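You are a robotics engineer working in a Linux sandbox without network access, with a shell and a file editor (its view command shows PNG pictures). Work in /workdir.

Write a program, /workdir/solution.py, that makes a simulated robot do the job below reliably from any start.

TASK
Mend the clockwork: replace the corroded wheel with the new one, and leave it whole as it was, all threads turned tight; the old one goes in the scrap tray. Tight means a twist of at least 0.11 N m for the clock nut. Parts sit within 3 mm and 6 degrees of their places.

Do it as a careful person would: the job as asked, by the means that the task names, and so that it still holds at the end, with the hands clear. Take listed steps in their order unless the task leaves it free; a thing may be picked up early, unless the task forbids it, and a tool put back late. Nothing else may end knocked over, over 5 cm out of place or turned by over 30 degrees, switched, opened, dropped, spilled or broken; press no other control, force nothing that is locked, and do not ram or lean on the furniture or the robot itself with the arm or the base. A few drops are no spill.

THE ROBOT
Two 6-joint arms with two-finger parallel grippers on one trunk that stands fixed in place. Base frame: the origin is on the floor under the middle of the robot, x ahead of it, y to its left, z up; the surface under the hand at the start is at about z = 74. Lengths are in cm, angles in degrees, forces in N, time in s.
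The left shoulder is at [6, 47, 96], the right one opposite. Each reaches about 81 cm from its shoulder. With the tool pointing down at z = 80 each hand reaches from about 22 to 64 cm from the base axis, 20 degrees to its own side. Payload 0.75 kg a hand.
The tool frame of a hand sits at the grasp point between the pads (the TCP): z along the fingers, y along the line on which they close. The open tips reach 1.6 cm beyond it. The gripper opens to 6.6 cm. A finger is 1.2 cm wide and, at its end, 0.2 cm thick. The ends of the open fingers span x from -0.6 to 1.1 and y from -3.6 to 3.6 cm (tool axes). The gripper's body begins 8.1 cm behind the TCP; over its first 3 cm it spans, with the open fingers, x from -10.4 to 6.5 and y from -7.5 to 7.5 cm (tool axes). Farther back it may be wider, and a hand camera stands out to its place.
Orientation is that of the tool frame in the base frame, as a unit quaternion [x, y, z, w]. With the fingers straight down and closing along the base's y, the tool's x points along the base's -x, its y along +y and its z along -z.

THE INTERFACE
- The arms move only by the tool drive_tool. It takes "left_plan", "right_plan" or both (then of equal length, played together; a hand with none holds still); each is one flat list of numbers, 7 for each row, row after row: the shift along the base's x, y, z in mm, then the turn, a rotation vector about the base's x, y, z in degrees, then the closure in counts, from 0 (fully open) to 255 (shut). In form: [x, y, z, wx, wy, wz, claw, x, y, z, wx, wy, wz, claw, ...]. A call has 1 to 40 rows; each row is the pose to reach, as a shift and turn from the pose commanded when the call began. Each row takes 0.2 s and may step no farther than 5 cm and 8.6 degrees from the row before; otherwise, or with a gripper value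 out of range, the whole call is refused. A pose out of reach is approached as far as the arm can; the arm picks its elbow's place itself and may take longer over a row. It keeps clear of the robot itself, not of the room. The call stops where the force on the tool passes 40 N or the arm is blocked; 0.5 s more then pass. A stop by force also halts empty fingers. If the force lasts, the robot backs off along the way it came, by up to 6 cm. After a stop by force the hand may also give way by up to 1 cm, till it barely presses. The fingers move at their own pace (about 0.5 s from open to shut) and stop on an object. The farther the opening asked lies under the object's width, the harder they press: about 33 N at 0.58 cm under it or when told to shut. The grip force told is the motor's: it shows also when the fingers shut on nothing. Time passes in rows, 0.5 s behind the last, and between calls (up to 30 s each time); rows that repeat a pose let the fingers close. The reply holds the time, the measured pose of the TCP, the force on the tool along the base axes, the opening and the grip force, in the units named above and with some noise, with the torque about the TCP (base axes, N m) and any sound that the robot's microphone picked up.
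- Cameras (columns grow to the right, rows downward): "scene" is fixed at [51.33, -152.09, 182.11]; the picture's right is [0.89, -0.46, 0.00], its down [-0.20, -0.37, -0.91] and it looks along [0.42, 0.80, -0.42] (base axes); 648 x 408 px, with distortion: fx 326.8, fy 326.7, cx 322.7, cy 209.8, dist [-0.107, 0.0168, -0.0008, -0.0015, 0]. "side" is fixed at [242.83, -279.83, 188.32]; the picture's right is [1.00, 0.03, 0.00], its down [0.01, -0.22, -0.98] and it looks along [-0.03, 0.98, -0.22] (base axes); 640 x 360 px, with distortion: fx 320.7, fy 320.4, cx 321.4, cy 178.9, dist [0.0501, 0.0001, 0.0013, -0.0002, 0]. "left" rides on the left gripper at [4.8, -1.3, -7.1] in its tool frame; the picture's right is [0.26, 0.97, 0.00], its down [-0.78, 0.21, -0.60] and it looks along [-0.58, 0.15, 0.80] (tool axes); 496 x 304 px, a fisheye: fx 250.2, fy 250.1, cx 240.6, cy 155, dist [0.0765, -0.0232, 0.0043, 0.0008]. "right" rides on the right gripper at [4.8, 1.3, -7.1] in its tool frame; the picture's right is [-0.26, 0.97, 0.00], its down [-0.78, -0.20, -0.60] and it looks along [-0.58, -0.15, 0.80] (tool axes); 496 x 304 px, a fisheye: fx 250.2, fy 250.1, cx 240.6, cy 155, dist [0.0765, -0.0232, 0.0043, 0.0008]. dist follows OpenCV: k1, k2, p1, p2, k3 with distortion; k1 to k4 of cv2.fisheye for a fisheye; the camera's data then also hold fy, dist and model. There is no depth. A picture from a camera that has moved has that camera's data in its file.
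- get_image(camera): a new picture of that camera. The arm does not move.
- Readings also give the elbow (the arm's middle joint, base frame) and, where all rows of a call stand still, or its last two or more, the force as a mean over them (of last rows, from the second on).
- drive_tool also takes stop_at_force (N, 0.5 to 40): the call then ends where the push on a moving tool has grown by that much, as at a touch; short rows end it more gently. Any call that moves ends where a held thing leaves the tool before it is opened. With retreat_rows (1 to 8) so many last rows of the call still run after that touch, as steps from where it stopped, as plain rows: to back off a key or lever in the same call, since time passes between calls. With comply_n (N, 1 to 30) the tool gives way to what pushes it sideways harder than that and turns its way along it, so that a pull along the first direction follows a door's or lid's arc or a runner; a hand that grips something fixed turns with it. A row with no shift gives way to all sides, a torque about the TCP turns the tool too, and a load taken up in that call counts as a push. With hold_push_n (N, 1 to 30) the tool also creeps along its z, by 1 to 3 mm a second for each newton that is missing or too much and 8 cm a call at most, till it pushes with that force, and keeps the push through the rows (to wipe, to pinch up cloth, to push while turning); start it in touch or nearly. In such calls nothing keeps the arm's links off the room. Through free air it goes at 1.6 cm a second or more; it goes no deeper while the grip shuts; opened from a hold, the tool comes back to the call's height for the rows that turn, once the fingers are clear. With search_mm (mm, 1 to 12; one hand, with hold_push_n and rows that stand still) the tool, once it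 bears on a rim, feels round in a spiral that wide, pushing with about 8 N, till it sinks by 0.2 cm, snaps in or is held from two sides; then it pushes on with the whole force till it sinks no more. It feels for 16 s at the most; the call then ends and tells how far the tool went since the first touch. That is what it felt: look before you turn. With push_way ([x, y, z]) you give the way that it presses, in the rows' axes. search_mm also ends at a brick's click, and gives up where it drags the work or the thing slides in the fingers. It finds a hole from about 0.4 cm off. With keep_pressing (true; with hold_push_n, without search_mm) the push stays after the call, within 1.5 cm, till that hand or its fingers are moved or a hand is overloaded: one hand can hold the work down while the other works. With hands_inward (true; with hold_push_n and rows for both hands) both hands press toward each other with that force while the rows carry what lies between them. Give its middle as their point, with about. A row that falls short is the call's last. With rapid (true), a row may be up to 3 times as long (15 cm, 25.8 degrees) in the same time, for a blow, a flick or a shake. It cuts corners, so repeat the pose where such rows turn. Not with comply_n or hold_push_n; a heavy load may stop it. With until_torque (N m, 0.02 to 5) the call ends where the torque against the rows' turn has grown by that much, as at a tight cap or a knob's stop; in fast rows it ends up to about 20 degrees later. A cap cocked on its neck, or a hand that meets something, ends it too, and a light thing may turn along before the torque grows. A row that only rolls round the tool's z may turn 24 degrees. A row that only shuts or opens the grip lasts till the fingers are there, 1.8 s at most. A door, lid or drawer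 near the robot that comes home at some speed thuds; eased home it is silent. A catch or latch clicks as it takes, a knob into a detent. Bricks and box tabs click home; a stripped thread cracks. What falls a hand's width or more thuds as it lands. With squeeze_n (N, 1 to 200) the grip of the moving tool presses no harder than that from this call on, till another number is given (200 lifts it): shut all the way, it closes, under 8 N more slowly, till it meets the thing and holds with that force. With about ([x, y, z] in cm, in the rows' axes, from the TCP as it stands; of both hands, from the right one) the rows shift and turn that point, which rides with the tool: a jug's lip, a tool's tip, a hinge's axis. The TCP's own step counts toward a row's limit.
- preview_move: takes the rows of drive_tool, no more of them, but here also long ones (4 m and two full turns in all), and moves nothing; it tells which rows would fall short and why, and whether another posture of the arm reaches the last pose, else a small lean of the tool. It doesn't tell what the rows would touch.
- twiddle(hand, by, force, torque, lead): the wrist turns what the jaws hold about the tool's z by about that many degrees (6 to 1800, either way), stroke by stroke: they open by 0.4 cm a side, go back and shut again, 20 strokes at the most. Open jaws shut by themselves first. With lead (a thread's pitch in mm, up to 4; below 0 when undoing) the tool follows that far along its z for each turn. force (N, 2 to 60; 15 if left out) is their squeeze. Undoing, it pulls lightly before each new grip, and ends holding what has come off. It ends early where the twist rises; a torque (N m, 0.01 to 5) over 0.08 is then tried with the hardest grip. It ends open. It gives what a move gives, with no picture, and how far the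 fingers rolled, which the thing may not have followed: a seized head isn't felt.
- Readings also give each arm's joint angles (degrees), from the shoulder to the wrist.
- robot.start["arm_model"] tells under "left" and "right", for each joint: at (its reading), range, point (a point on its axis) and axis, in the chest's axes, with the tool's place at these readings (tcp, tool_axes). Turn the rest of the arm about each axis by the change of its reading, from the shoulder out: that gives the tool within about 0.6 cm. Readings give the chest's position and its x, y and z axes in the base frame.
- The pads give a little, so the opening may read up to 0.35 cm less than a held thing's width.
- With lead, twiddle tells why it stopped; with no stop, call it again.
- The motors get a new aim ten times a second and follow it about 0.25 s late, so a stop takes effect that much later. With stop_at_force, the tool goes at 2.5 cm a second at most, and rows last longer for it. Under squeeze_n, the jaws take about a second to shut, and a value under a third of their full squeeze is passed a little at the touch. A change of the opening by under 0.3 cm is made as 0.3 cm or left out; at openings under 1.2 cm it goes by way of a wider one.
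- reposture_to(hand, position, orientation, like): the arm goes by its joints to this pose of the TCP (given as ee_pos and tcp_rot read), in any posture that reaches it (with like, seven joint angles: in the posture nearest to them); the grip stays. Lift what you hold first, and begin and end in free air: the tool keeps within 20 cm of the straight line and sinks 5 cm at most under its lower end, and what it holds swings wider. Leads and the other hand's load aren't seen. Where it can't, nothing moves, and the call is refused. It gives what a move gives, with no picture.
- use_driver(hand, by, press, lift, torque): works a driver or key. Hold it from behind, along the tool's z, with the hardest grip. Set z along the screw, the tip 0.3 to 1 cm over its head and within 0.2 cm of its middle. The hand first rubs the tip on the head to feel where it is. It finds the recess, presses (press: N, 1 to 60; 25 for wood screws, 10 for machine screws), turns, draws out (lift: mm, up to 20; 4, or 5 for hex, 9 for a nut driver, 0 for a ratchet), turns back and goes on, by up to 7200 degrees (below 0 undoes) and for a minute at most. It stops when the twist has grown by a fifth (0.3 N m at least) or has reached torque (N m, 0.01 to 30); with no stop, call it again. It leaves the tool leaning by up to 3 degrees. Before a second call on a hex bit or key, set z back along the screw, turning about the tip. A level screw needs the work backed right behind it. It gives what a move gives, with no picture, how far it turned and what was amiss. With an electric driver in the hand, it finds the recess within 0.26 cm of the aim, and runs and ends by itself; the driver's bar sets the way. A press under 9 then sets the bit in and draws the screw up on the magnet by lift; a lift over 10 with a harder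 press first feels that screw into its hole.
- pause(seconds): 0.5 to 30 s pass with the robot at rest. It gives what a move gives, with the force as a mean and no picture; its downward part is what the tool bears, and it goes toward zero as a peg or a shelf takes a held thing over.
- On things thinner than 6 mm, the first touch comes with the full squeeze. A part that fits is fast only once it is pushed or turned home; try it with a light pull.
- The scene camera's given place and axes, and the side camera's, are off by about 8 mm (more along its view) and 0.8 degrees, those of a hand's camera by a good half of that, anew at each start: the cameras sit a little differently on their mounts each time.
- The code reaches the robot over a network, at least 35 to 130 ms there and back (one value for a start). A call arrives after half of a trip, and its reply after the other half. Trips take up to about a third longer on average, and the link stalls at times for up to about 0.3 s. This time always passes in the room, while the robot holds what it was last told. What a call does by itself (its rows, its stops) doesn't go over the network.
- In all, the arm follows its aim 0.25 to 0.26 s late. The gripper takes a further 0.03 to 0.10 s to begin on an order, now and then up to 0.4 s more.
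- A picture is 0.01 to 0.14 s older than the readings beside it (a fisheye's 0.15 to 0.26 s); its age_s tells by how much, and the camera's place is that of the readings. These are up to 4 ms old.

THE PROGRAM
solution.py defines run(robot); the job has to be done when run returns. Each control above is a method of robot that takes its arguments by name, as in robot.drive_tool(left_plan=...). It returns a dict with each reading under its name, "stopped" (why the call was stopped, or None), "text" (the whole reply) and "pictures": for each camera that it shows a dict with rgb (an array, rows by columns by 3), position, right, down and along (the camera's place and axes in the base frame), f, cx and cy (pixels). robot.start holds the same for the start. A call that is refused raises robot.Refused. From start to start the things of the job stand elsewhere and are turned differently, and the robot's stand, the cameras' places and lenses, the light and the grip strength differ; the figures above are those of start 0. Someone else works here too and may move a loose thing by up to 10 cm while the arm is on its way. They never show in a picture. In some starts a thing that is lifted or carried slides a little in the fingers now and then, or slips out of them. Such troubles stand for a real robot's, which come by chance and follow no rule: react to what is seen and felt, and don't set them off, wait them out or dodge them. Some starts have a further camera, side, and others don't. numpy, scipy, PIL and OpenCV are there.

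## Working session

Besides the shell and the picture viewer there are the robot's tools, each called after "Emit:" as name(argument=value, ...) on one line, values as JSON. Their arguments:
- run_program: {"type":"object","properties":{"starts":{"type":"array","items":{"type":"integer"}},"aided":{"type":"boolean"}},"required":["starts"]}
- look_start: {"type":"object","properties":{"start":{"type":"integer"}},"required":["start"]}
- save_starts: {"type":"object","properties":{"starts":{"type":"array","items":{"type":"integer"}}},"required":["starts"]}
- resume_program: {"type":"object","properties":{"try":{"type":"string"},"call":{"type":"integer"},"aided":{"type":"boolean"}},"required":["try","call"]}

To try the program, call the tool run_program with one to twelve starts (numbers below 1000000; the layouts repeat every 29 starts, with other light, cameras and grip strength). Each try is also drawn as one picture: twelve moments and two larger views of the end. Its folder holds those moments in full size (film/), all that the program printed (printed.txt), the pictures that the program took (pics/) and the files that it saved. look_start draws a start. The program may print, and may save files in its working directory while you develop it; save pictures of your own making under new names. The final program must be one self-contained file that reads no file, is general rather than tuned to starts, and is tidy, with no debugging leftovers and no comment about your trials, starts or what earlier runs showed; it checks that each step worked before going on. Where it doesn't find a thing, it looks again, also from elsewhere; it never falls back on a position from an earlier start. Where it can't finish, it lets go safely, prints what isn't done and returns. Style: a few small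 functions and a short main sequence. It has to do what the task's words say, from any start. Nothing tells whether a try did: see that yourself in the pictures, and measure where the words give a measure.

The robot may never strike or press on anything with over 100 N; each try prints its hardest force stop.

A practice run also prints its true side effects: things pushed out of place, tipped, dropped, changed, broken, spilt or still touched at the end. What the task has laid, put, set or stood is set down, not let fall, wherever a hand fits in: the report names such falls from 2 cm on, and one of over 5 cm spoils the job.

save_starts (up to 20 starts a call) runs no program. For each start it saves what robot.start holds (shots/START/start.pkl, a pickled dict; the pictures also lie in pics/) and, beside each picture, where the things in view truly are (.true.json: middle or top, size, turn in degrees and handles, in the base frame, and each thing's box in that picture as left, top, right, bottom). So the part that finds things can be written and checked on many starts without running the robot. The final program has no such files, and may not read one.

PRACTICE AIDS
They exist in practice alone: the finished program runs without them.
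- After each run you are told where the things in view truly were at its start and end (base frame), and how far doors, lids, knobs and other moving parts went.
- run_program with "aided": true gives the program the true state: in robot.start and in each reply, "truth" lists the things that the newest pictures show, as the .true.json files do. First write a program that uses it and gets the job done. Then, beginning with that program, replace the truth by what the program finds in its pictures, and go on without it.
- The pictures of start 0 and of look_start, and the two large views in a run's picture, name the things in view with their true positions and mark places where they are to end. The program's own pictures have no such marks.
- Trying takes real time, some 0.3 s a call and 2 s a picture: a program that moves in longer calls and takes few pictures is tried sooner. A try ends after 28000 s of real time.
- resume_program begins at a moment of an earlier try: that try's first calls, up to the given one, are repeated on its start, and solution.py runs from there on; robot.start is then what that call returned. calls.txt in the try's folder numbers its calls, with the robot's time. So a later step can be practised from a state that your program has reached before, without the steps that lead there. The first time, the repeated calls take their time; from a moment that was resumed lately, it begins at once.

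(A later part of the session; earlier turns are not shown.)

```bash
cd /workdir; wc -l src/*; cat src/d_arm.py src/f_bench.py
```

```text
   87 src/a_geometry.py
  156 src/b_shapes.py
  125 src/c_vision.py
  303 src/d_arm.py
  112 src/e_table.py
  266 src/f_bench.py
  447 src/g_work.py
   19 src/z_main.py
 1515 total
# ---------------------------------------------------------------- moving

JOINTS = [0, 1, 3, 4, 5, 6]                             # the real joints among the seven readings
PLAY = np.array([0.31, 0.8, 0.38, 0.1, 0.1, 0.32])      # how far each joint trails its command, degrees
SPAN = 59.5                                             # usable distance from shoulder to wrist
WRIST = 20.0                                            # from the wrist to the TCP
ROLL = 165.0                                            # usable roll to either side
CUBE = np.mgrid[-1:1:15j, -1:1:15j, -1:1:15j].reshape(3, -1).T


def within_reach(far, high):
    """Whether the wrist gets so far from the shoulder and so high over it."""
    return np.hypot(far, high) - 0.25 * np.minimum(high, 0) <= SPAN


class Arm:
    """One arm, with its measured joint offsets and camera mount, and the play in its joints."""

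    def __init__(self, robot, name):
        self.robot, self.name, self.reply = robot, name, robot.start
        self.side = 1 if name == 'left' else -1
        model, chest = robot.start['arm_model'][name], np.array(robot.start['chest position'])
        self.rest, self.pivots, self.axes = (np.array(model[key], float)[JOINTS] for key in ('at', 'point', 'axis'))
        self.signs = np.array([-self.side, 1, 1, -self.side, 1, -self.side])    # to count both arms' joints alike
        self.rest, self.pivots, self.axes = self.rest * self.signs, self.pivots + chest, self.axes * self.signs[:, None]
        self.shoulder = self.pivots[1]
        self.tool = frame(Rotation.from_matrix(np.transpose(model['tool_axes'])).as_matrix(), model['tcp'] + chest)
        right, along = (0.256 * self.side, 0.9667, 0), (-0.577, 0.1525 * self.side, 0.8024)
        axes = Rotation.from_matrix(np.transpose([right, np.cross(along, right), along]))
        self.mount = frame(axes.as_matrix(), (4.75, -1.3 * self.side, -7.1))
        self.offsets, self.slack = np.zeros(6), np.zeros(6)
        self.aim, self.claw = DOWN, 0           # the commanded orientation and closure
        self.load, self.held = None, None       # the part in the fingers, and its pose in the tool's frame
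        self.snapped = False                    # whether a snap was heard since the last grip

    def read(self, key):
        return self.reply[f'{self.name}_{key}']

    def angles(self):
        return np.array(self.read('joint angles'), float)[JOINTS] * self.signs

    def reading(self):
        return frame(Rotation.from_quat(self.read('tcp_rot')).as_matrix(), self.read('ee_pos'))

    def kinematics(self, angles, point=(0, 0, 0)):
        """The tool's pose at these angles, and how a point of the tool moves for a degree of each joint."""
        pose, pivots, axes = np.eye(4), [], []
        for pivot, axis, angle in zip(self.pivots, self.axes, angles - self.rest):
            pivots.append(apply(pose, pivot))
            axes.append(pose[:3, :3] @ axis)
            pose = pose @ shift(*pivot) @ turn(*axis * angle) @ shift(*-pivot)
        pose = pose @ self.tool
        return pose, np.hstack([np.radians(np.cross(axes, apply(pose, point) - pivots)), axes]).T

    def solve(self, goal, angles):
        weights = np.array([1, 1, 1, 0.2, 0.2, 0.2])
        for _ in range(30):
            pose, slopes = self.kinematics(angles)
            system = np.vstack([slopes * weights[:, None], 0.003 * np.eye(6)])
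            step = np.linalg.lstsq(system, np.r_[twist(pose, goal) * weights, np.zeros(6)], rcond=None)[0]
            angles = angles + step / max(1, abs(step).max() / 15)
            if abs(step).max() < 0.005:
                break
        return angles

    def corrected(self, angles, reading, offsets):
        return self.kinematics(angles + offsets)[0] @ inv(self.kinematics(angles)[0]) @ reading

    def pose(self):
        return self.corrected(self.angles(), self.reading(), self.offsets)

    def command(self, angles):
        """The commanded pose under which the arm, sagging, comes to these angles."""
        return self.kinematics(angles - (0, 0.5 + 1.3 * np.sin(np.radians(angles[1] + 11)), 0.25, 0, 0, 0))[0]

    def outward(self, position):
        """The direction from the shoulder to a place."""
        return bearing(np.subtract(position[:2], self.shoulder[:2]))

    def lean(self, positions):
        """How far an upright tool has to lean to reach these places."""
        far = norm(positions[..., :2] - self.shoulder[:2], axis=-1)[..., None]
        high = positions[..., 2:] - self.shoulder[2]
        leans = np.radians(np.arange(0, 45, 0.25))
        return 0.25 * (~within_reach(far - WRIST * np.sin(leans), high + WRIST * np.cos(leans))).sum(-1)

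    def grasp(self, part, pitch=0.0):
        """The tool's pose in a part's frame."""
        tips = shift(z=part.tips) @ turn(y=-pitch) @ shift(x=PADS, z=TIPS) @ DOWN
        if part is DIAL:    # by its ring, next to six o'clock
            return turn(z=7.5 * self.side) @ shift(x=-6.42) @ turn(z=-90 * self.side) @ tips
        return tips

    def reaches(self, goal):
        wrist = apply(goal, (0, 0, -WRIST)) - self.shoulder
        return within_reach(norm(wrist[:2]), wrist[2])

    def strained(self, goal):
        """Whether a pose is out of reach, or has the wrist nearly straight."""
        wrist = apply(goal, (0, 0, -WRIST)) - self.shoulder
        forearm = turn(z=bearing(wrist)) @ turn(y=100 - 1.3 * norm(wrist[:2]))
        return not self.reaches(goal) or (inv(forearm) @ goal)[2, 2] > -0.2

    def pitch(self, part, pose, least=0):
        """How far the tool has to lean forward to lift a part from this pose."""
        return next((k for k in range(least, 45) if self.reaches(shift(z=2) @ pose @ self.grasp(part, k))), 45)

    def reachable(self, goal, point=(0, 0, 0)):
        """The goal, leaning about a point of the tool as far as the arm's length asks."""
        pivot = apply(goal, point)
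        axis = polar(0.25, self.outward(pivot) - 90)
        for _ in range(160):
            if self.reaches(goal):
                break
            goal = shift(*pivot) @ turn(*axis) @ shift(*-pivot) @ goal
        return goal

    def drive(self, rows, **options):
        """Play rows of shift (cm) and turn; tells whether they ran to their end."""
        before = self.angles()
        plan = [float(value) for row in rows for value in (*10 * np.array(row[:3]), *row[3:], self.claw)]
        self.reply = self.robot.drive_tool(**{f'{self.name}_plan': plan}, **options)
        self.aim = turn(*rows[-1][3:]) @ self.aim
        self.snapped |= 'heard: snap' in self.reply['text']
        if self.reply['stopped']:
            self.aim = self.reading()
        elif 'out of reach' in self.reply['text']:
            self.aim = self.command(self.angles())
        went = self.angles() - before
        self.slack = np.where(abs(went) > 0.25, np.sign(went) * PLAY, self.slack)
        if self.load and self.read('gripper_width') < self.load.width - 0.6:
            part, self.load = self.load, None
            raise Lost(part, self.pose() @ self.held)
        return not self.reply['stopped']

    def course(self, goal):
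        """The joints' readings, and how far they have to turn to bring the tool to a pose."""
        start = self.solve(self.reading(), self.angles())
        true = start + self.offsets
        seed = true + np.eye(6)[5] * -wrap(heading(goal) - heading(self.pose()))
        end = self.solve(self.kinematics(true)[0] @ inv(self.pose()) @ self.reachable(goal), seed) - self.offsets
        end[5] = np.clip(wrap(end[5]), -ROLL, ROLL)
        return start, np.where(abs(end - start) > (0.05, 0.1, 0.1, 0.2, 0.1, 0.15), end - start, 0)

    def move(self, goal):
        """Go straight to a pose, leading each joint by its play."""
        start, way = self.course(goal)
        lead = np.where(way != 0, np.sign(way) * PLAY, self.slack)
        first, last = self.kinematics(start)[0], self.kinematics(start + way)[0]
        turned = max(norm(self.kinematics(start + part * way)[1][3:] @ way) for part in (0, 0.5, 1))
        count = int(max(norm(twist(first, last)[:3]) / 3.5, turned / 7)) + 1
        path = [self.command(start + self.slack)]
        for part in np.linspace(0, 1, count + 1):
            bow = (first + part * (last - first) - self.kinematics(start + part * way)[0])[:3, 3]
            path.append(shift(*bow) @ self.command(start + lead + part * way))
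        path.append(path[-1])
        for begin in range(0, count + 2, 24):
            if not self.drive([twist(path[begin], pose) for pose in path[begin + 1:begin + 25]]):
                return False
        went = self.solve(self.reading(), self.angles()) - start
        self.slack = np.where(abs(went) > 0.08, np.sign(went) * PLAY, np.clip(lead + way - went, -PLAY, PLAY))
        self.aim = turn(*0.4 * twist(self.aim, self.command(start + went + self.slack))[3:]) @ self.aim
        return True

    def nudge(self, error, point, rolling):
        """One small step: the shift that, through the joints' play, best takes out the error at a point."""
        before, error = self.angles(), np.r_[np.clip(error[:3], -1.2, 1.2), np.clip(error[3:], -5, 5)]
        joints = inv(self.kinematics(before + self.slack)[1])[:, :3]
        slopes = self.kinematics(before + self.offsets, point)[1]
        weights, best = np.array([1, 1, 0.4, 0.02, 0.02, 0.01]), error[:3]
        for spread in (1, 0.25, 0.06):
            shifts = best + spread * CUBE
            leads = self.slack + shifts @ joints.T
            ways = leads - np.clip(leads, -PLAY, PLAY)
            if rolling:
                ways[:, 5] = ways[:, 0] - error[5]
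            costs = (((ways @ slopes.T - error) * weights) ** 2).sum(1) + 0.002 * ((shifts - error[:3]) ** 2).sum(1)
            best, lead, way = (values[costs.argmin()] for values in (shifts, leads, ways))
        roll = way[5] + np.sign(way[5]) * PLAY[5] - lead[5] if rolling and abs(way[5]) > 0.08 else 0
        lead[5] += roll
        self.drive([np.r_[best, roll * self.aim[:3, 2]]])
        went = self.angles() - before
        self.slack = np.where(abs(went) > 0.05, np.sign(went) * PLAY, np.clip(lead, -PLAY, PLAY))

    def error(self, goal, point=(0, 0, 0)):
        return twist(self.pose() @ shift(*point), goal @ shift(*point))

    def servo(self, goal, near=0.1, level=0.25, point=(0, 0, 0), turned=None):
        """Close in on a pose till a point of the tool is near it and level with it, and turned like it."""
        goal = self.reachable(goal, point)
        for attempt in range(12):
            error = self.error(goal, point)
            error[2] *= abs(error[2]) > level
            askew = norm(error[3:]) > (1.8 if attempt < 5 else 4)
            if norm(error[:2]) < near and not error[2] and abs(error[5]) < (turned or 9) and not askew:
                return
            if askew and attempt < 8 or norm(error[:3]) > 1.5:
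                self.move(goal)
            else:
                self.nudge(error, point, bool(turned))
            if self.reply['stopped']:
                return

    def slide(self, goal, point=(0, 0, 0), force=7.0, guided=0.0):
        """Go straight up or down to a goal, unless held back with this force; gives the way that is left.

        The tool steers for the goal, but over the last `guided` cm it lets the work guide it.
        """
        goal = self.reachable(goal, point)
        way = self.error(goal, point)[2]
        sense = np.sign(way)
        for count in range(int(abs(way) / 0.1) + 8):
            error = self.error(goal, point)
            if sense * error[2] < 0.06 or count and -sense * self.read('ft_force')[2] > force:
                break
            step, free = np.array([0, 0, sense * min(0.25, abs(error[2])), 0, 0, 0]), abs(error[2]) > guided
            if free or not count:
                self.nudge(step + free * error * (1, 1, 0, 0, 0, 1), point, True)
            else:
                read, true = (self.kinematics(self.angles() + offsets)[1] for offsets in (0, self.offsets))
                self.drive([read @ np.linalg.solve(true, step)])
        return sense * self.error(goal, point)[2]

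    def feel(self):
        """Feel round on a rim till the load sinks in."""
        self.drive([np.zeros(6)] * 2, hold_push_n=2, search_mm=4, push_way=[0, 0, -1])

    def roll(self, angle, rise=0.0, centre=0.0, **options):
        """Turn clockwise, as seen from above, about a point on the tool's x."""
        count, lever = int(abs(angle) / (8 if centre else 20)) + 1, centre * self.aim[:3, 0]
        rows = [np.r_[0, 0, rise, angle * self.aim[:3, 2]] * min(1, k / count) for k in range(1, count + 2)]
        self.drive([row + np.r_[lever - apply(turn(*row[3:]), lever), 0, 0, 0] for row in rows], **options)

    def grip(self, width, rows=3):
        self.claw = round(np.interp(width, (0, 1, 1.9, 3.5, 5, 6.6), (255, 220, 180, 120, 60, 0)))
        self.drive([np.zeros(6)] * rows)
        return self.read('gripper_width')

    def picture(self):
        return self.robot.get_image(camera=self.name)['pictures'][self.name]

    def look(self):
        view = View(self.picture(), self.pose(), self.mount)
        for sign in (1, -1):
            view.hide(apply(view.tool, finger_hull(self.read('gripper_width'), sign)))
        if self.load:
            self.see_load(view)
        return view

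    def reach(self, goal):
        self.slide(goal)
        self.servo(goal, near=0.25, level=1)

    def grab(self, part, pose, turned=0):
        """Shut the fingers on a part at this pose, with the grip turned by so much; tells whether they hold it."""
        held = inv(self.pose()) @ pose @ turn(z=turned)
        if abs(self.grip(0) - part.width) > 0.4:
            return False
        held = shift(y=-(held @ self.grasp(part))[1, 3]) @ held
        self.load, self.held, self.snapped = part, held if part.marks is None else held @ turn(z=-turned), False
        return True

    def ease(self):
        self.nudge(np.array([0, 0, 0.1, 0, 0, 0]), (0, 0, 0), False)

    def let_go(self):
        """Ease the push, open the fingers a little and draw them clear."""
        part, self.load = self.load, None
        self.ease()
        self.grip(max(self.read('gripper_width'), part.width if part else 0) + 1.5)
        self.move(self.pose() @ shift(z=-3))

    def see_load(self, view):
        """Measure how the part sits in the fingers, then leave it out of the view."""
        part, pose = self.load, view.tool @ self.held
        pads = view.tool @ shift(x=PADS, z=1)
        if part is DIAL:
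            pose, share = settle([view], part, pose, pads, (0.5, 0.2, 0.4, 5, 3, 4), np.arange(-12, 12, 0.5),
                                 (16, 12, 8, 5, 3, 2), 0.15)
        else:
            pose, _ = search([view], part.outline, pose, 0.72, 0.08,
                             allowed=lambda places: abs(apply(inv(view.tool), places)[:, 1]) < 0.12)
< truncated lines 292-306 >
...ch([sights[-1][0]], edges, shift(z=z) @ DOWN, 1.2, 0.1)[0] for z in np.arange(-1, 1.1, 0.4)]
        fits = [fit(sights, guess, DOWN @ self.mount, (1, 1, 1, 1.5, 1.5, 1.5), (10, 7, 5, 3, 2, 2))
                for guess in guesses]
        tool, share = max(fits, key=lambda result: result[1])
        if share > least:
            self.mount = inv(tool) @ DOWN @ self.mount
        return share > least
# ---------------------------------------------------------------- finding things

# Places of the tool for measuring an arm against the clock: ahead, to the left and up from it, and turned by.
FAR_VIEWS = ((-10, 0, 26, 0), (-17, 0, 19, 0), (-12, 10, 22, -35), (-12, -10, 22, 35))
NEAR_VIEWS = ((-3, 0, 20, -70), (-3, 0, 20, 70), (-3, 0, 20, 0))
MIDDLE = shift(z=9)
LEVELS = (0, 1.5, 3, 5, 6.6, 7.8, 9.7, 11.5)  # the heights at which a fallen part is looked for
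HAUNTS = np.array([0, -14, 19j, -19j, -10 + 32j, -10 - 32j, 10])    # and where, from the clock
LOOKOUTS = ((45, 33), (28, 14), (28, 35))   # where each hand looks over its half of the table


def unshaded(outline, eye, radius, z):
    """The part of an outline that a level disc about the z axis does not hide from the eye."""
    points = outline[:, :3]
    crossing = points + (eye - points) * (z - points[:, 2:]) / (eye[2] - points[:, 2:])
    return outline[norm(crossing[:, :2], axis=1) > radius]


def shapes(part):
    return [part, *TOPPLED.get(part, ())]


def levelled(clock):
    return flat(apply(clock @ MIDDLE, (0, 0, 0)), heading(clock))


def raised(pose, height=CARRY):
    return shift(z=max(0, height - pose[2, 3])) @ pose


class Bench:
    """The two arms and all that they have seen of the table."""

    def __init__(self, robot):
        self.arms = [Arm(robot, 'left'), Arm(robot, 'right')]
        self.clock, self.fitted = np.eye(4), {*FRONT, OLD_WHEEL}    # where the clock is, and the parts on it
        self.sightings, self.table, self.busy = [], Table(), None
        self.worker, self.helper = self.arms

    def headroom(self, points, margin, but=None):
        """How far points are over whatever stands within a margin of them, one part left out."""
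        bodies = [(self.clock, POSTS)] + [(self.clock @ shift(*part.seat), part.solid) for part in self.fitted - {but}]
        bodies += [(pose, part.solid) for part, pose in self.table.places.items() if part not in {but, *self.fitted}]
        side = abs(apply(inv(self.clock), points)[:, :2]).max(1) - margin
        tops = TABLE + np.select([side < 9.6, side < 11.5], [6.5, 2.5])
        for pose, solid in bodies:
            for *top, radius in solid:
                x, y, z = apply(pose, top)
                tops = np.maximum(tops, z * (norm(points[:, :2] - (x, y), axis=1) < radius + margin))
        return points[:, 2] - tops

    def lowest(self, arm, pose):
        """The least height at which the tool and its load clear the clock and whatever lies on the table."""
        load = [polar(radius, angle) + (x, y, 0) for x, y, _, radius in arm.load.solid for angle in range(0, 360, 30)]
        points = apply(pose, np.vstack([apply(arm.held, load), points_at(-BODY, -8.1)]))
        return pose[2, 3] - min(self.headroom(points, 2.2, arm.load).min() - 1.2, points[:, 2].min() - TABLE - 4.2)

    def low_way(self, arm, goal):
        """The corners of a way on which a load is carried no higher than need be."""
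        (start, way), here = arm.course(goal), arm.pose()
        poses = [frame(arm.kinematics(start + arm.offsets + t * way)[0][:3, :3], (here + t * (goal - here))[:3, 3])
                 for t in np.linspace(0, 1, 40)]
        heights = np.array([self.lowest(arm, pose) for pose in poses])
        heights = np.minimum(np.maximum.accumulate(heights), np.maximum.accumulate(heights[::-1])[::-1])
        corners = cv2.approxPolyDP(np.float32(list(enumerate(heights))), 0.5, False)[:, 0]
        return [shift(z=height - poses[int(k)][2, 3]) @ poses[int(k)] for k, height in corners]

    def travel(self, arm, goal):
        """Go to a pose, over all that is in the way if it is far, with the other arm drawn back."""
        if self.busy not in (arm, None):
            self.rest(self.busy)
        self.busy, here, corners = arm, arm.pose(), []
        way = twist(here, goal)
        if norm(way[:2]) > 3 or norm(way[3:]) > 25:
            corners = self.low_way(arm, goal) if arm.load else [raised(here), raised(goal)]
        for pose in *corners, goal:
            if (pose is goal or norm(arm.error(pose) / (1, 1, 1, 5, 5, 5)) > 0.6) and not arm.move(pose):
                raise Trouble(f'the {arm.name} arm was stopped on its way')

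    def overlook(self, arm, x, y):
        self.travel(arm, flat((x, y * arm.side)) @ shift(z=28) @ DOWN)
        if arm.claw and not arm.load:
            arm.grip(6.6)

    def rest(self, arm):
        self.overlook(arm, 28, 35)
        self.busy = None

    def clock_outline(self, view):
        if HOUR_WHEEL not in self.fitted:
            return PLATE
        if DIAL not in self.fitted:
            return np.vstack([PLATE, moved(HOUR_WHEEL.outline[:40], shift(*HOUR_WHEEL.seat))])
        eye = apply(inv(self.clock), view.eye[:3, 3])
        plate = unshaded(unshaded(PLATE, eye, 8.3, 9.7), eye, 8.3, 8.8)
        return np.vstack([plate, moved(np.vstack([DIAL.outline, DIAL.marks]), shift(*DIAL.seat))])

    def find_clock(self, arm):
        """Look for the clock from above: by its dial, or by its plate while the dial is off."""
        face, marks = moved(DIAL.outline, shift(*DIAL.seat)), moved(DIAL.marks, shift(*DIAL.seat))
        for place in (36, 4), (30, -6), (40, 20), (28, 14):
            self.overlook(arm, *place)
            view = arm.look()
            around = flat(view.tool[:3, 3] + (8, 0, 0), heading(self.clock))
            if DIAL in self.fitted:
                clock, _ = search([view], face[::4], around, 22, 0.5)
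                clock, _ = fit([(view, face)], clock, clock @ MIDDLE, (2, 2, 2, 3, 3, 0.01), (10, 8, 5, 3, 2))
                clock, score = search([view], np.vstack([PLATE[:120:3], marks]), clock, 0, 0.2, range(360))
            else:
                clock, score = search([view], PLATE[::3], around, 22, 0.5, range(-42, 43, 3))
            if score > 0.5:
                self.clock = self.table.clock = levelled(clock)
                return
        raise Trouble('the clock was not found')

    def calibrate(self, arm, viewpoints):
        """Look at the clock from several places; fit its place and all joint offsets to what is seen."""
        for ahead, left, up, yaw in viewpoints:
            middle = self.clock[:3, 3]
            short = max(0, norm((middle - arm.shoulder)[:2]) - 58)
            lean = np.degrees(np.arctan2(short, up))
            place = flat(middle, arm.outward(middle)) @ shift(ahead - short, left, up)
            self.travel(arm, place @ turn(y=-lean) @ turn(z=yaw) @ DOWN)
            view = arm.look()
            outline = self.clock_outline(view)
            clock, _ = search([view], outline[::5], self.clock, 6, 0.4, (-6, -3, 0, 3, 6))
            clock, share = fit([(view, outline)], clock, clock @ MIDDLE, (2, 2, 2, 4, 4, 4), (10, 8, 5, 3, 2, 2))
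            if share > 0.5:
                self.sightings.append((arm, arm.angles(), arm.reading(), inv(view.tool) @ clock @ MIDDLE))
                self.adjust()
        if sum(sighting[0] is arm for sighting in self.sightings) < 2:
            raise Trouble(f'the {arm.name} hand does not see the clock')

    def adjust(self):
        def misses(guess):
            middle, offsets = flat(guess, guess[2]) @ MIDDLE, dict(zip(self.arms, guess[3:].reshape(2, 6)))
            errors = [twist(middle, arm.corrected(angles, reading, offsets[arm]) @ seen)
                      for arm, angles, reading, seen in self.sightings]
            return np.r_[np.ravel(np.divide(errors, (0.07, 0.07, 0.07, 0.25, 0.25, 0.2))), guess[3:] / 2]

        guess = np.r_[self.clock[:2, 3], heading(self.clock), self.arms[0].offsets, self.arms[1].offsets]
        guess = least_squares(misses, guess, loss='soft_l1').x
        self.clock = flat(guess, guess[2])
        self.arms[0].offsets, self.arms[1].offsets = guess[3:].reshape(2, 6)

    def measure_camera(self, arm):
        for least, y, yaw in (0.7, 20, 0), (0.68, 30, 70), (0.65, 30, -70), (0.6, 20, 140), (0.5, 20, 0):
            self.travel(arm, flat((33, y * arm.side), -yaw * arm.side) @ shift(z=28) @ DOWN)
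            if arm.measure_mount(least):
                return
        raise Trouble(f'the {arm.name} camera does not show its fingers')

    def measure_arms(self):
        """Calibrate both arms on the clock and give the work to the one that reaches it better."""
        for arm in self.arms:
            self.rest(arm)
        for arm in self.arms:
            self.measure_camera(arm)
            if not self.sightings:
                self.find_clock(arm)
            self.calibrate(arm, FAR_VIEWS)
        self.worker, self.helper = sorted(self.arms, key=lambda arm: norm(self.clock[:3, 3] - arm.shoulder))
        self.calibrate(self.worker, NEAR_VIEWS)
        self.table.clock = self.clock

    def see_clock(self, arm):
        """Measure the load and the clock from where the hand is; gives the view, if the clock is where it was."""
        view, before, doubt = arm.look(), levelled(self.clock), (0.5, 0.5, 0.1, 0.15, 0.15, 0.3)
        clock, share = fit([(view, self.clock_outline(view))], before, before @ MIDDLE, doubt)
        if share > 0.5:
            self.clock = clock
            return view

    def vacant(self, part):
        """A test for places: whether a part can lie there, or something else stands there already."""
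        def test(points):
            on_post = part.radius > 2 and norm((points - apply(self.clock, part.seat))[:, :2], axis=1) < 1
            return (self.headroom(points, min(0.6 * part.radius, 1.5), part) > -0.7) | on_post

        return test if part.radius < 4 else None

    def sight(self, view, part, around, span, step):
        """Search a view for a loose thing; gives how well it matches, and its pose."""
        yaws = range(0, 180, 15) if part is TRAY else (0,)
        pose, score = search([view], part.outline, around, span, step, yaws, self.vacant(part))
        if score < 0.7:
            return 0, around
        pose, share = settle([view], part, pose, pose, (1, 1, 0.1, 0.2, 0.2, 10), np.arange(0, 360, 0.75))
        return (score, pose) if share > 0.5 else (0, around)

    def circle(self, around, back, height):
        """Views of a place from three sides, from as near this height over it as there is room for."""
        arm, views = self.nearest(around), []
        for yaw in 90, 0, -90:
            pose = shift(*around) @ turn(z=arm.outward(around) + yaw) @ shift(x=-back, z=height) @ DOWN
            hull = apply(arm.reachable(pose), gripper_hull(6.6))
            hemmed_in = distance_to(self.table.standing(), hull @ (1, 1j, 0)).min() < 1
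            self.travel(arm, raised(pose) if hemmed_in else shift(z=max(0, 3 - self.headroom(hull, 2).min())) @ pose)
            arm.grip(6.6)
            views.append(arm.look())
        return views

    def matches(self, views, shape, around, span, levels):
        """The likeliest poses of one shape of a part, near a place and at these levels over it, with their scores."""
        wide, vacant, yaws = shape.radius > 2, self.vacant(shape), (0,)
        if shape.on_side:
            views, yaws = [view.gilded() for view in views], range(0, 180 if shape.blade else 360, 20)
        leans = [np.eye(4)] + [turn(*polar(shape.slant, way)) for way in range(0, 360, 45) if shape.slant]
        sketch, step = shape.outline[::len(shape.outline) // 60 + 1], np.clip(shape.radius / 4, 0.3, 0.9)
        guesses = [search(views, sketch, shift(*around) @ shift(z=z) @ lean, span, step, yaws, vacant)
                   for z in levels for lean in leans]
        outline = shape.outline if wide or shape.marks is None else np.vstack([shape.outline, shape.marks])
        for guess, _ in sorted(guesses, key=lambda found: -found[1])[:8]:
            pose, share = settle(views, shape, guess, guess, (1, 1, 1, 10, 10, 10), range(360),
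                                 (12, 8, 6) * wide + (4, 3, 2, 2), 0.18 if wide else 0.3)
            yield share * search(views, outline, pose, 0, 0.15, allowed=vacant)[1], shape, pose

    def hunt(self, views, part, around, span, levels):
        """The best match for a part, upright, tilted or toppled: its score, shape and pose."""
        finds = [found for shape in shapes(part) for found in self.matches(views, shape, around, span, levels)]
        return max(finds, key=lambda found: found[0])

    def survey(self, parts):
        """Look over the whole table for where it is bare and where these things lie."""
        scores = dict.fromkeys(parts, 0.78)
        for arm in self.worker, self.helper:
            for place in LOOKOUTS:
                self.overlook(arm, *place)
                view = arm.look()
                self.table.wood |= wood_cells(view, self.clock)
                for part in parts:
                    step = np.clip(part.radius / 6, 0.25, 1)
                    score, pose = self.sight(view, part, flat(view.tool[:3, 3] + (14, 0, 0)), 26, step)
                    if score > scores[part]:
                        scores[part], self.table.places[part] = score, pose
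        for part in parts:
            if scores[part] == 0.78:
                raise Trouble(f'the {part.name} was not found')

    def nearest(self, position):
        return min(self.arms, key=lambda arm: norm(position - arm.shoulder))

    def look_for(self, part, last):
        """Look for a part round where it was last, then round the clock; gives the shape in which it lies there."""
        for shape in shapes(part):
            self.table.places.pop(shape, None)
        for around in points_at([spot_of(last), *spot_of(self.clock) + HAUNTS]):
            score, _, pose = self.hunt(self.circle(around, 7, CARRY - TABLE), part, around, 14, LEVELS)
            if score < 0.18:
                continue
            views = self.circle(pose[:3, 3], 0, 5 + part.radius)
            score, shape, pose = self.hunt(views, part, pose[:3, 3], 2, np.linspace(-1.4, 1.4, 8))
            if score > (0.18 if part is DIAL else 0.35):
                level = pose[2, 3] < TABLE + 0.9 and tilt(pose) * part.radius < 15
                self.table.places[shape] = flat(pose[:3, 3], heading(pose)) if level else pose
                return shape

    def see_tray(self):
        tray = self.table.places[TRAY]
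        arm = self.nearest(tray[:3, 3])
        self.travel(arm, flat(tray[:2, 3], arm.outward(tray[:2, 3])) @ shift(x=-8, z=24) @ DOWN)
        arm.grip(6.6)
        score, self.table.places[TRAY] = self.sight(arm.look(), TRAY, tray, 12, 0.75)
        if not score:
            self.survey([TRAY])
```

```bash
cd /workdir; cat src/g_work.py src/z_main.py
```

```text
# ---------------------------------------------------------------- the work

THREAD = 2250.0     # how far the nut turns from its first thread to tight

Hold = namedtuple('Hold', 'cost tool turned usual hits')


class Mender(Bench):
    """Takes parts off the clock and puts them on."""

    loose = 0.0                 # how far the nut is from tight, in degrees
    finished = frozenset()      # the parts of the front that are back in their places

    def seat(self, arm, part):
        """A part's pose on the clock; a round one is turned the way in which the hand gets at it."""
        seat = self.clock @ shift(*part.seat)
        if part.marks is not None:
            return seat
        ahead = arm.outward(seat[:3, 3]) - heading(seat)
        if any(part.seat[:2]):      # beside the arbor: face it, or face away from it
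            ahead = min(bearing(part.seat), bearing(part.seat) - 180, key=lambda way: abs(wrap(way - ahead)))
        return seat @ turn(z=ahead)

    def pitch(self, arm, part):
        """How far the tool leans against a round part, so that this is level on the clock."""
        return arm.pitch(part, self.seat(arm, part)) if part.marks is None else 0

    def hover(self, arm, part, height):
        """Hold the tool over a part's seat, its foot at this height, and look; gives the tool's pose at the seat."""
        for _ in range(3):
            grasp = arm.grasp(part, self.pitch(arm, part))
            self.travel(arm, shift(z=height - part.seat[2]) @ self.seat(arm, part) @ grasp)
            if self.see_clock(arm):
                return self.seat(arm, part) @ grasp
            self.find_clock(arm)
        raise Trouble('the clock does not show from close by')

    def handhold(self, arm, part, pitch):
        """The best way for an arm to take a loose part: with the grip for mounting it, if there is room for that."""
        place, hull, holds = self.table.places[part], gripper_hull(part.width + 1.6), []
        costs = self.table.awkwardness(arm, part, np.array([spot_of(place)]), low=False)[0]
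        for turned in part.grips:
            pose = place @ turn(z=turned)
            for extra in 0, 15, -15, -30:
                tool = pose @ arm.grasp(part, arm.pitch(part, pose, pitch) + extra)
                usual = not extra and (not turned or part.marks is None or part.on_side)
                hits = sum((self.headroom(apply(tool, hull), margin, part) < -0.4).sum() for margin in (0, 0.3, 0.6))
                cost = costs[round(heading(pose) / 15)] + 3 * hits ** 0.7 + 8 * (not usual) + 90 * arm.strained(tool)
                holds.append(Hold(cost + tilt(tool @ DOWN) / 8 + abs(extra) / 12, tool, turned, usual, hits))
        return min(holds, key=lambda hold: hold.cost)

    def locate(self, arm, part, pitch=0):
        """Hover over a loose part and measure where it lies; gives the way to take it."""
        for _ in range(4):
            place, hold = self.table.places[part], self.handhold(arm, part, pitch)
            self.travel(arm, hold.tool @ shift(z=-4))
            score, pose = self.sight(arm.look(), part, place, 3, np.clip(part.radius / 12, 0.12, 0.25))
            self.table.places[part], tool = pose, pose @ inv(place) @ hold.tool
            if not score and lies_flat(place) and not part.upright:
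                raise Lost(part, place)
            if norm(twist(hold.tool, tool)[:2]) < 1.5:
                return hold._replace(tool=tool)
        raise Trouble(f'the {part.name} does not show from close by')

    def take(self, arm, part, pitch):
        """Lift a loose part; gives the hold."""
        hold, place = self.locate(arm, part, pitch), self.table.places[part]
        arm.grip(part.width + 1.6)
        arm.servo(hold.tool @ shift(z=-1), near=0.2)
        if part.height <= 1 and lies_flat(place):    # feel for the table, to hold a low part by its whole height
            arm.slide(shift(z=-1) @ hold.tool, force=4.5)
            arm.ease()
        else:
            arm.reach(hold.tool @ shift(z=0.4 * (part is DIAL)))
        if not arm.grab(part, place, hold.turned):
            raise Lost(part, place)
        arm.move(shift(z=4.5) @ hold.tool)
        return hold

    def pick(self, arm, part, pitch=0):
        """Take a loose part with its usual grip; one that lies badly for that is laid anew first."""
        for _ in range(6):
            taker = min(self.arms, key=lambda other: self.handhold(other, part, pitch).cost + 60 * (other is not arm))
            hold = self.take(taker, part, pitch)
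            if taker is arm and hold.usual and (part.upright or lies_flat(self.table.places[part])):
                arm.look()
                return
            self.put(taker, self.table.free_place(part, {taker, arm}, hold.turned))
        raise Trouble(f'the {part.name} could not be taken')

    def put(self, arm, place):
        """Set the part in the fingers down; elsewhere on the table if something has come into its way."""
        part = arm.load
        for _ in range(4):
            place = place if part.marks is not None else self.table.facing(arm, part, place)
            goal = arm.reachable(place @ inv(arm.held), arm.held[:3, 3])
            self.travel(arm, shift(z=4.5) @ goal)
            arm.move(shift(z=1.8) @ goal)
            if arm.slide(shift(z=-0.7) @ goal, arm.held[:3, 3], part.touch, guided=9) < 1.6:
                arm.let_go()
                self.table.places[part] = place
                return
            arm.move(shift(z=4.5) @ goal)
            self.table.wood &= abs(CELLS - spot_of(place)) > min(part.radius + part.blade, 4) + 2
            place = self.table.free_place(part, [arm])
        raise Trouble(f'the {part.name} could not be set down')

    def make_room(self):
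        """Keep a place for each part that comes off; the new wheel gives way if the dial fits nowhere else."""
        table, arms = self.table, [self.worker]
        if not table.kept:
            self.survey([TRAY, NEW_WHEEL])
        crowded = table.best_place(DIAL, arms)[1] > 25
        table.kept[DIAL] = table.free_place(DIAL, arms, but=[NEW_WHEEL] if crowded else [])
        if table.in_the_way(NEW_WHEEL):
            place = table.free_place(NEW_WHEEL, arms)
            self.put(self.carry(NEW_WHEEL, place), place)
        for part in OLD_WHEEL, MINUTE_HAND, HOUR_HAND, NUT:
            table.kept[part] = table.free_place(part, self.arms if part is OLD_WHEEL else arms)

    def stroke(self, angle, **options):
        """Grip the nut anew and turn it; tells whether its twist stopped that.

        A long stroke turns about the wrist's own axis, a short one holds the nut with the middle of the pads.
        """
        arm, centre = self.worker, PADS * (abs(angle) < 100)
        arm.load = None
        arm.grip(NUT.width + 1.4)
        arm.roll(-angle / 2 - arm.angles()[5])
        nut = self.clock @ shift(*NUT.seat) @ shift(z=np.interp(self.loose, (0, THREAD), (-0.5, 0)))
        nut = nut @ turn(z=heading(arm.pose() @ DOWN) - heading(nut))
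        arm.servo(nut @ shift(x=centre - PADS) @ arm.grasp(NUT), 0.12, 0.2, (centre, 0, 1))
        if not arm.grab(NUT, nut):
            raise Lost(NUT, nut)
        start = arm.angles()[5]
        arm.roll(angle / 2 - start, -0.5 * angle / THREAD, centre, **options)
        self.loose -= arm.angles()[5] - start
        return 'torque' in (arm.reply['stopped'] or '')

    def unscrew(self):
        """Undo the nut till a light pull brings it off."""
        arm = self.worker
        if self.loose > THREAD - 100 and self.lift_off(arm, NUT, 9):
            return True
        top = self.hover(arm, NUT, 13)
        for _ in range(14):
            self.stroke(-90 if self.loose < 80 else -2 * ROLL)
            here = arm.pose()
            if self.loose > THREAD - 100 or here[2, 3] > top[2, 3] + 0.5:
                if arm.slide(shift(z=2) @ here, force=9, guided=9) < 0.1:
                    return True
                arm.slide(here, guided=9)
        arm.let_go()
        return False

    def take_hold(self, arm, part):
        """Shut the fingers on a part at its seat; tells whether it is there."""
        goal = shift(z=-0.5 * (part is DIAL)) @ self.hover(arm, part, 13)
        arm.grip(part.width + 1.5)
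        arm.servo(shift(z=1) @ goal, near=0.15)
        arm.reach(goal)
        return arm.grab(part, self.seat(arm, part))

    def lift_off(self, arm, part, force):
        """Take hold of a part on the clock and draw it off; tells whether it came."""
        if self.take_hold(arm, part):
            if part is DIAL:        # held at one side it sags, which would jam it on its pins
                arm.move(arm.pose() @ shift(z=1) @ turn(x=-4 * arm.side) @ shift(z=-1))
            start = arm.pose()
            if arm.slide(shift(z=part.entry + 0.6 + part.radius / 5) @ start, force=force, guided=9) < 0.1:
                return True
            arm.slide(start, guided=9)
        arm.let_go()
        return False

    def take_off(self, arm, part):
        forces = [11] * 8 if part is DIAL else (10, 20, 30)
        if not (self.unscrew() if part is NUT else any(self.lift_off(arm, part, force) for force in forces)):
            raise Trouble(f'the {part.name} does not come off')
        self.fitted.remove(part)

    def fetch(self, arm, part, pitch=0):
        if part in self.fitted:
            self.take_off(arm, part)
        elif arm.load is not part:
            self.pick(arm, part, pitch)

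    def strip(self, but=None):
        """Take off all that lies over the small wheel and lay it on the table, the hour wheel inside the dial."""
        arm, table = self.worker, self.table
        for part in FRONT:
            if part in self.fitted or part is not but and table.in_the_way(part):
                self.fetch(arm, part)
                self.put(arm, table.places[DIAL] if part is HOUR_WHEEL else table.free_place(part, [arm]))
                self.locate(arm, part)

    def aim(self, arm, rise, near):
        """Hold the load over its seat by so much; gives the tool's pose at the seat and the load's foot."""
        part, foot = arm.load, arm.held[:3, 3]
        goal = self.seat(arm, part) @ inv(arm.held)
        if norm(arm.error(shift(z=rise) @ goal)[:3]) > 1.5:
            self.travel(arm, shift(z=rise) @ goal)
        arm.servo(shift(z=rise) @ goal, near, 0.25, foot, 0.3 if part is DIAL else 1.5)
        return goal, foot

    def mount(self, arm):
        """Put the part in the fingers on its post."""
        part = arm.load
        for _ in range(8):
            self.aim(arm, 15 - part.seat[2], 0.3)
            if not self.see_clock(arm):
                self.find_clock(arm)
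                continue
            self.aim(arm, part.entry + 0.8, 0.15)
            self.see_clock(arm)
            goal, foot = self.aim(arm, part.entry + 0.5, 0.07)
            for _ in range(2):
                if arm.slide(shift(z=-0.3) @ goal, foot, part.touch, part.entry + 0.3) < 0.75 or part is DIAL:
                    break
                arm.feel()
            self.see_clock(arm)
            rim = np.multiply(PINS, (1, 1, 0)) * (part is DIAL)
            if apply(inv(self.seat(arm, part)) @ arm.pose() @ arm.held, rim)[:, 2].max() < 0.45:
                arm.let_go()
                self.fitted.add(part)
                self.table.places.pop(part, None)
                return
            arm.slide(shift(z=part.entry + 0.8) @ goal, foot, 11, 9)
        raise Trouble(f'the {part.name} does not go on')

    def porter(self, wheel, *places):
        """The arm that best reaches a wheel at all these places (None: on its post), and the pitch it needs."""
        def pitch(arm):
            poses = [self.seat(arm, wheel) if at is None else self.table.facing(arm, wheel, at) for at in places]
            return max(arm.pitch(wheel, pose) for pose in poses)

        arm = min(self.worker, self.helper, key=pitch)
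        return arm, pitch(arm)

    def carry(self, wheel, place):
        """Pick up a wheel that is bound for a place, with the arm that best reaches both; gives that arm."""
        arm, pitch = self.porter(wheel, self.table.places[wheel], place)
        self.pick(arm, wheel, pitch)
        return arm

    def scrap(self):
        """Take the corroded wheel to the tray, from hand to hand by way of the table if need be."""
        places = self.table.places
        for count in range(5):
            self.see_tray()
            if OLD_WHEEL in self.fitted:
                arm, pitch = self.porter(OLD_WHEEL, None, places[TRAY])
                arm, place = (arm, None) if pitch <= 10 else (self.worker, self.table.free_place(OLD_WHEEL, self.arms))
                self.take_off(arm, OLD_WHEEL)
            elif count and (abs((inv(places[TRAY]) @ places[OLD_WHEEL])[:2, 3]) < (3.4, 2.4)).all():
                return
            else:
                arm, place = self.carry(OLD_WHEEL, places[TRAY]), None
            self.put(arm, places[TRAY] @ shift(z=0.4) if place is None else place)
            self.locate(arm, OLD_WHEEL)
        raise Trouble('the corroded wheel is not in the tray')

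    def fit_wheel(self):
        """Bring the new wheel to its post, from hand to hand by way of the table if need be."""
        for relays in range(3):
            arm, pitch = self.porter(NEW_WHEEL, None, self.table.places.get(NEW_WHEEL))
            if pitch <= 10 or relays == 2 or NEW_WHEEL in self.fitted:
                break
            place = self.table.free_place(NEW_WHEEL, self.arms)
            self.put(self.carry(NEW_WHEEL, place), place)
        self.fetch(arm, NEW_WHEEL, pitch)
        self.mount(arm)

    def put_back(self, part):
        self.fetch(self.worker, part, self.pitch(self.worker, part))
        self.mount(self.worker)

    def press_home(self):
        """Press the hour hand onto its pipe with the fingertips, unless it has snapped on already."""
        arm = self.worker
        for _ in range(3):
            if arm.snapped:
                return
            self.hover(arm, HOUR_HAND, 14)
            top = self.seat(arm, HOUR_HAND) @ shift(z=HOUR_HAND.height + TIPS) @ DOWN
            arm.grip(1.35)
            arm.servo(shift(z=0.8) @ top, near=0.06)
            for force in 10, 17, 24, 30:
                left = arm.slide(shift(z=-1) @ top, force=force, guided=1.4)
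                if arm.snapped:
                    break
            arm.move(shift(z=4) @ top)
            if arm.snapped or abs(left - 1) < 0.25:
                return
        raise Trouble('the hour hand is not pressed home')

    def tighten(self):
        """Run the nut down and turn it tight; tells whether it went all the way down first."""
        for _ in range(12):
            if self.stroke(2 * ROLL, until_torque=0.07) or self.loose < 150:
                for torque in (0.13, 0.13, 0.12, 0.11) if self.loose < 800 else (0.13,):
                    if self.stroke(95, until_torque=torque):
                        return self.loose < 800
        return False

    def fit_nut(self):
        """Set the nut on and turn it tight; one that binds early or never takes is undone and set on again."""
        for _ in range(4):
            if NUT not in self.fitted:
                self.loose = THREAD
                self.put_back(NUT)
            tight = self.tighten()
            self.worker.let_go()
            if tight:
                return
            self.loose = THREAD
            self.take_off(self.worker, NUT)
        raise Trouble('the nut does not turn tight')

    def hand_angle(self, part):
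        """How far a clock hand points past twelve."""
        arm, marks = self.worker, part.marks[part.marks[:, 0] > 4.6 * (part is MINUTE_HAND)]
        arm.grip(6.6)
        for ahead, yaw in (0, 0), (3, -20), (3, 20), (0, 0):
            self.travel(arm, self.clock @ shift(ahead, 0, 17.5) @ turn(z=yaw) @ DOWN)
            view = self.see_clock(arm)
            if not view:
                self.find_clock(arm)
                continue
            pose, score = search([view], marks, self.seat(arm, part), 0, 0.13, np.arange(-30, 30, 0.5))
            pose, share = fit([(view, marks)], pose, pose, (0.01, 0.02, 0.02, 0.1, 0.5, 5), (3, 2, 2))
            if min(score, share) > 0.5:
                return wrap(heading(pose) - heading(self.clock))
        raise Trouble(f'the {part.name} does not show on the dial')

    def straighten(self, part, radius, width):
        """Bring a loose clock hand to twelve by closing the fingers round its blade; tells whether it is there."""
        arm = self.worker
        for near in 2.5, 2.5, 3, 4, 5:
            angle = self.hand_angle(part)
            if abs(angle) < near:
                return True
            goal = self.seat(arm, part) @ shift(x=radius, z=TIPS - 0.4) @ DOWN
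            arm.grip(width + 2 + radius * abs(angle) / 28)
            self.travel(arm, shift(z=4) @ goal)
            arm.move(shift(z=1) @ goal)
            arm.slide(goal)
            self.see_clock(arm)
            arm.servo(self.seat(arm, part) @ shift(x=radius, z=TIPS - 0.4) @ DOWN, near=0.07, level=0.2)
            arm.grip(width)
            arm.grip(3)
            arm.move(shift(z=4) @ goal)
        return False

    def fit_hour_hand(self):
        """Press the hour hand home at twelve; that fixes its turn, so one that is askew comes off again."""
        for near in 3.5, 3.5, 4, 5:
            self.put_back(HOUR_HAND)
            if not self.worker.snapped:
                self.straighten(HOUR_HAND, 4.2, 1.2)
            self.press_home()
            if abs(self.hand_angle(HOUR_HAND)) < near:
                return
        raise Trouble('the hour hand does not point to twelve')

    def rebuild(self):
        """Put the front back, from the lowest part up that is not in its place."""
        steps = {HOUR_HAND: self.fit_hour_hand, NUT: self.fit_nut}
        self.finished &= self.fitted
        for part in reversed(FRONT):
            if part not in self.finished:
                steps[part]() if part in steps else self.put_back(part)
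                self.finished |= {part}

    def set_minute_hand(self):
        """Bring the minute hand, which the nut drags along, back to twelve."""
        if not self.straighten(MINUTE_HAND, 6.6, 0.7):
            raise Trouble('the minute hand does not point to twelve')

    def tip_back(self, shape):
        """Take a toppled part and let it tip a quarter turn toward its foot on a bare place; gives that place."""
        arm = self.worker
        self.pick(arm, shape, 0 if shape.on_side else -35)
        place = self.table.free_place(shape, [arm])
        lean = turn(x=-48 * np.sign(arm.held[1, 1])) if shape.on_side else turn(x=-18 * arm.side) @ turn(y=-50)
        tool = lean @ DOWN @ shift(*-apply(arm.held, (0, 0, shape.height / 2)))

        def cost(goal):
            room = self.headroom(apply(goal, gripper_hull(3)), 2, shape).min()
            return abs(arm.course(goal)[1]).sum() / 100 + 9 * arm.strained(goal) - min(0, room)

        goal = min((place @ shift(z=1.4) @ turn(z=yaw) @ tool for yaw in range(0, 360, 15)), key=cost)
        for height in 3, 1, 0:
            self.travel(arm, shift(z=height) @ goal)
        arm.let_go()
        return place

    def recover(self, part, last):
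        """Find a lost part, on its post or elsewhere, and see that it stands on its foot where a hand gets at it."""
        arm = self.worker
        if part in TOPPLED and abs(spot_of(last) - spot_of(self.clock)) < 3:
            seated = self.take_hold(arm, part)
            arm.let_go()
            if seated:
                return self.fitted.add(part)
        for _ in range(8):
            shape = self.look_for(part, last)
            last = self.table.places.get(shape, last)
            if part in TOPPLED and HOUR_WHEEL in self.fitted and (not shape or self.handhold(arm, shape, 0).hits > 4):
                self.strip(but=part)
            elif not shape:
                raise Trouble(f'the {part.name} was not found')
            elif shape.upright:
                last = self.tip_back(shape)
            else:
                offset = twist(self.seat(arm, part), last)
                if norm(offset[:3]) < 0.6 and (part is not DIAL or norm(offset[3:]) < 4):
                    self.fitted.add(part)
                return
        raise Trouble(f'the {part.name} does not stay on its foot')

    def attempt(self, step):
        """Do a step; if a part gets lost in it, recover that and take the step up again."""
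        lost = {}
        for _ in range(15):
            try:
                for part in reversed([*lost]):
                    self.recover(part, lost[part])
                    del lost[part]
                return step(self)
            except Lost as loss:
                self.busy.let_go()
                self.fitted.discard(loss.part)
                self.table.places.pop(loss.part, None)
                lost[loss.part.upright or loss.part] = loss.pose
        raise Trouble('the parts keep getting lost')

    def withdraw(self):
        """Set down whatever is still in the fingers and draw both hands back."""
        for arm in self.arms:
            with suppress(Trouble, arm.robot.Refused):
                if arm.load:
                    self.put(arm, self.table.free_place(arm.load, [arm]))
            with suppress(Trouble, arm.robot.Refused):
                if arm is self.busy:
                    arm.let_go()
                    self.rest(arm)
STEPS = {'measure the arms': Mender.measure_arms,
         'make room on the table': Mender.make_room,
         'take off the nut, the hands, the dial and the hour wheel': Mender.strip,
         'put the corroded wheel in the tray': Mender.scrap,
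         'fit the new wheel': Mender.fit_wheel,
         'put the front back and tighten the nut': Mender.rebuild,
         'set the minute hand to twelve': Mender.set_minute_hand}


def run(robot):
    mender, left = Mender(robot), list(STEPS)
    try:
        for name, step in STEPS.items():
            mender.attempt(step)
            left.remove(name)
        print('The clock is mended.')
    except (Trouble, robot.Refused) as trouble:
        print(f'Stopped: {trouble}. Not done: {"; ".join(left)}.')
    mender.withdraw()
```

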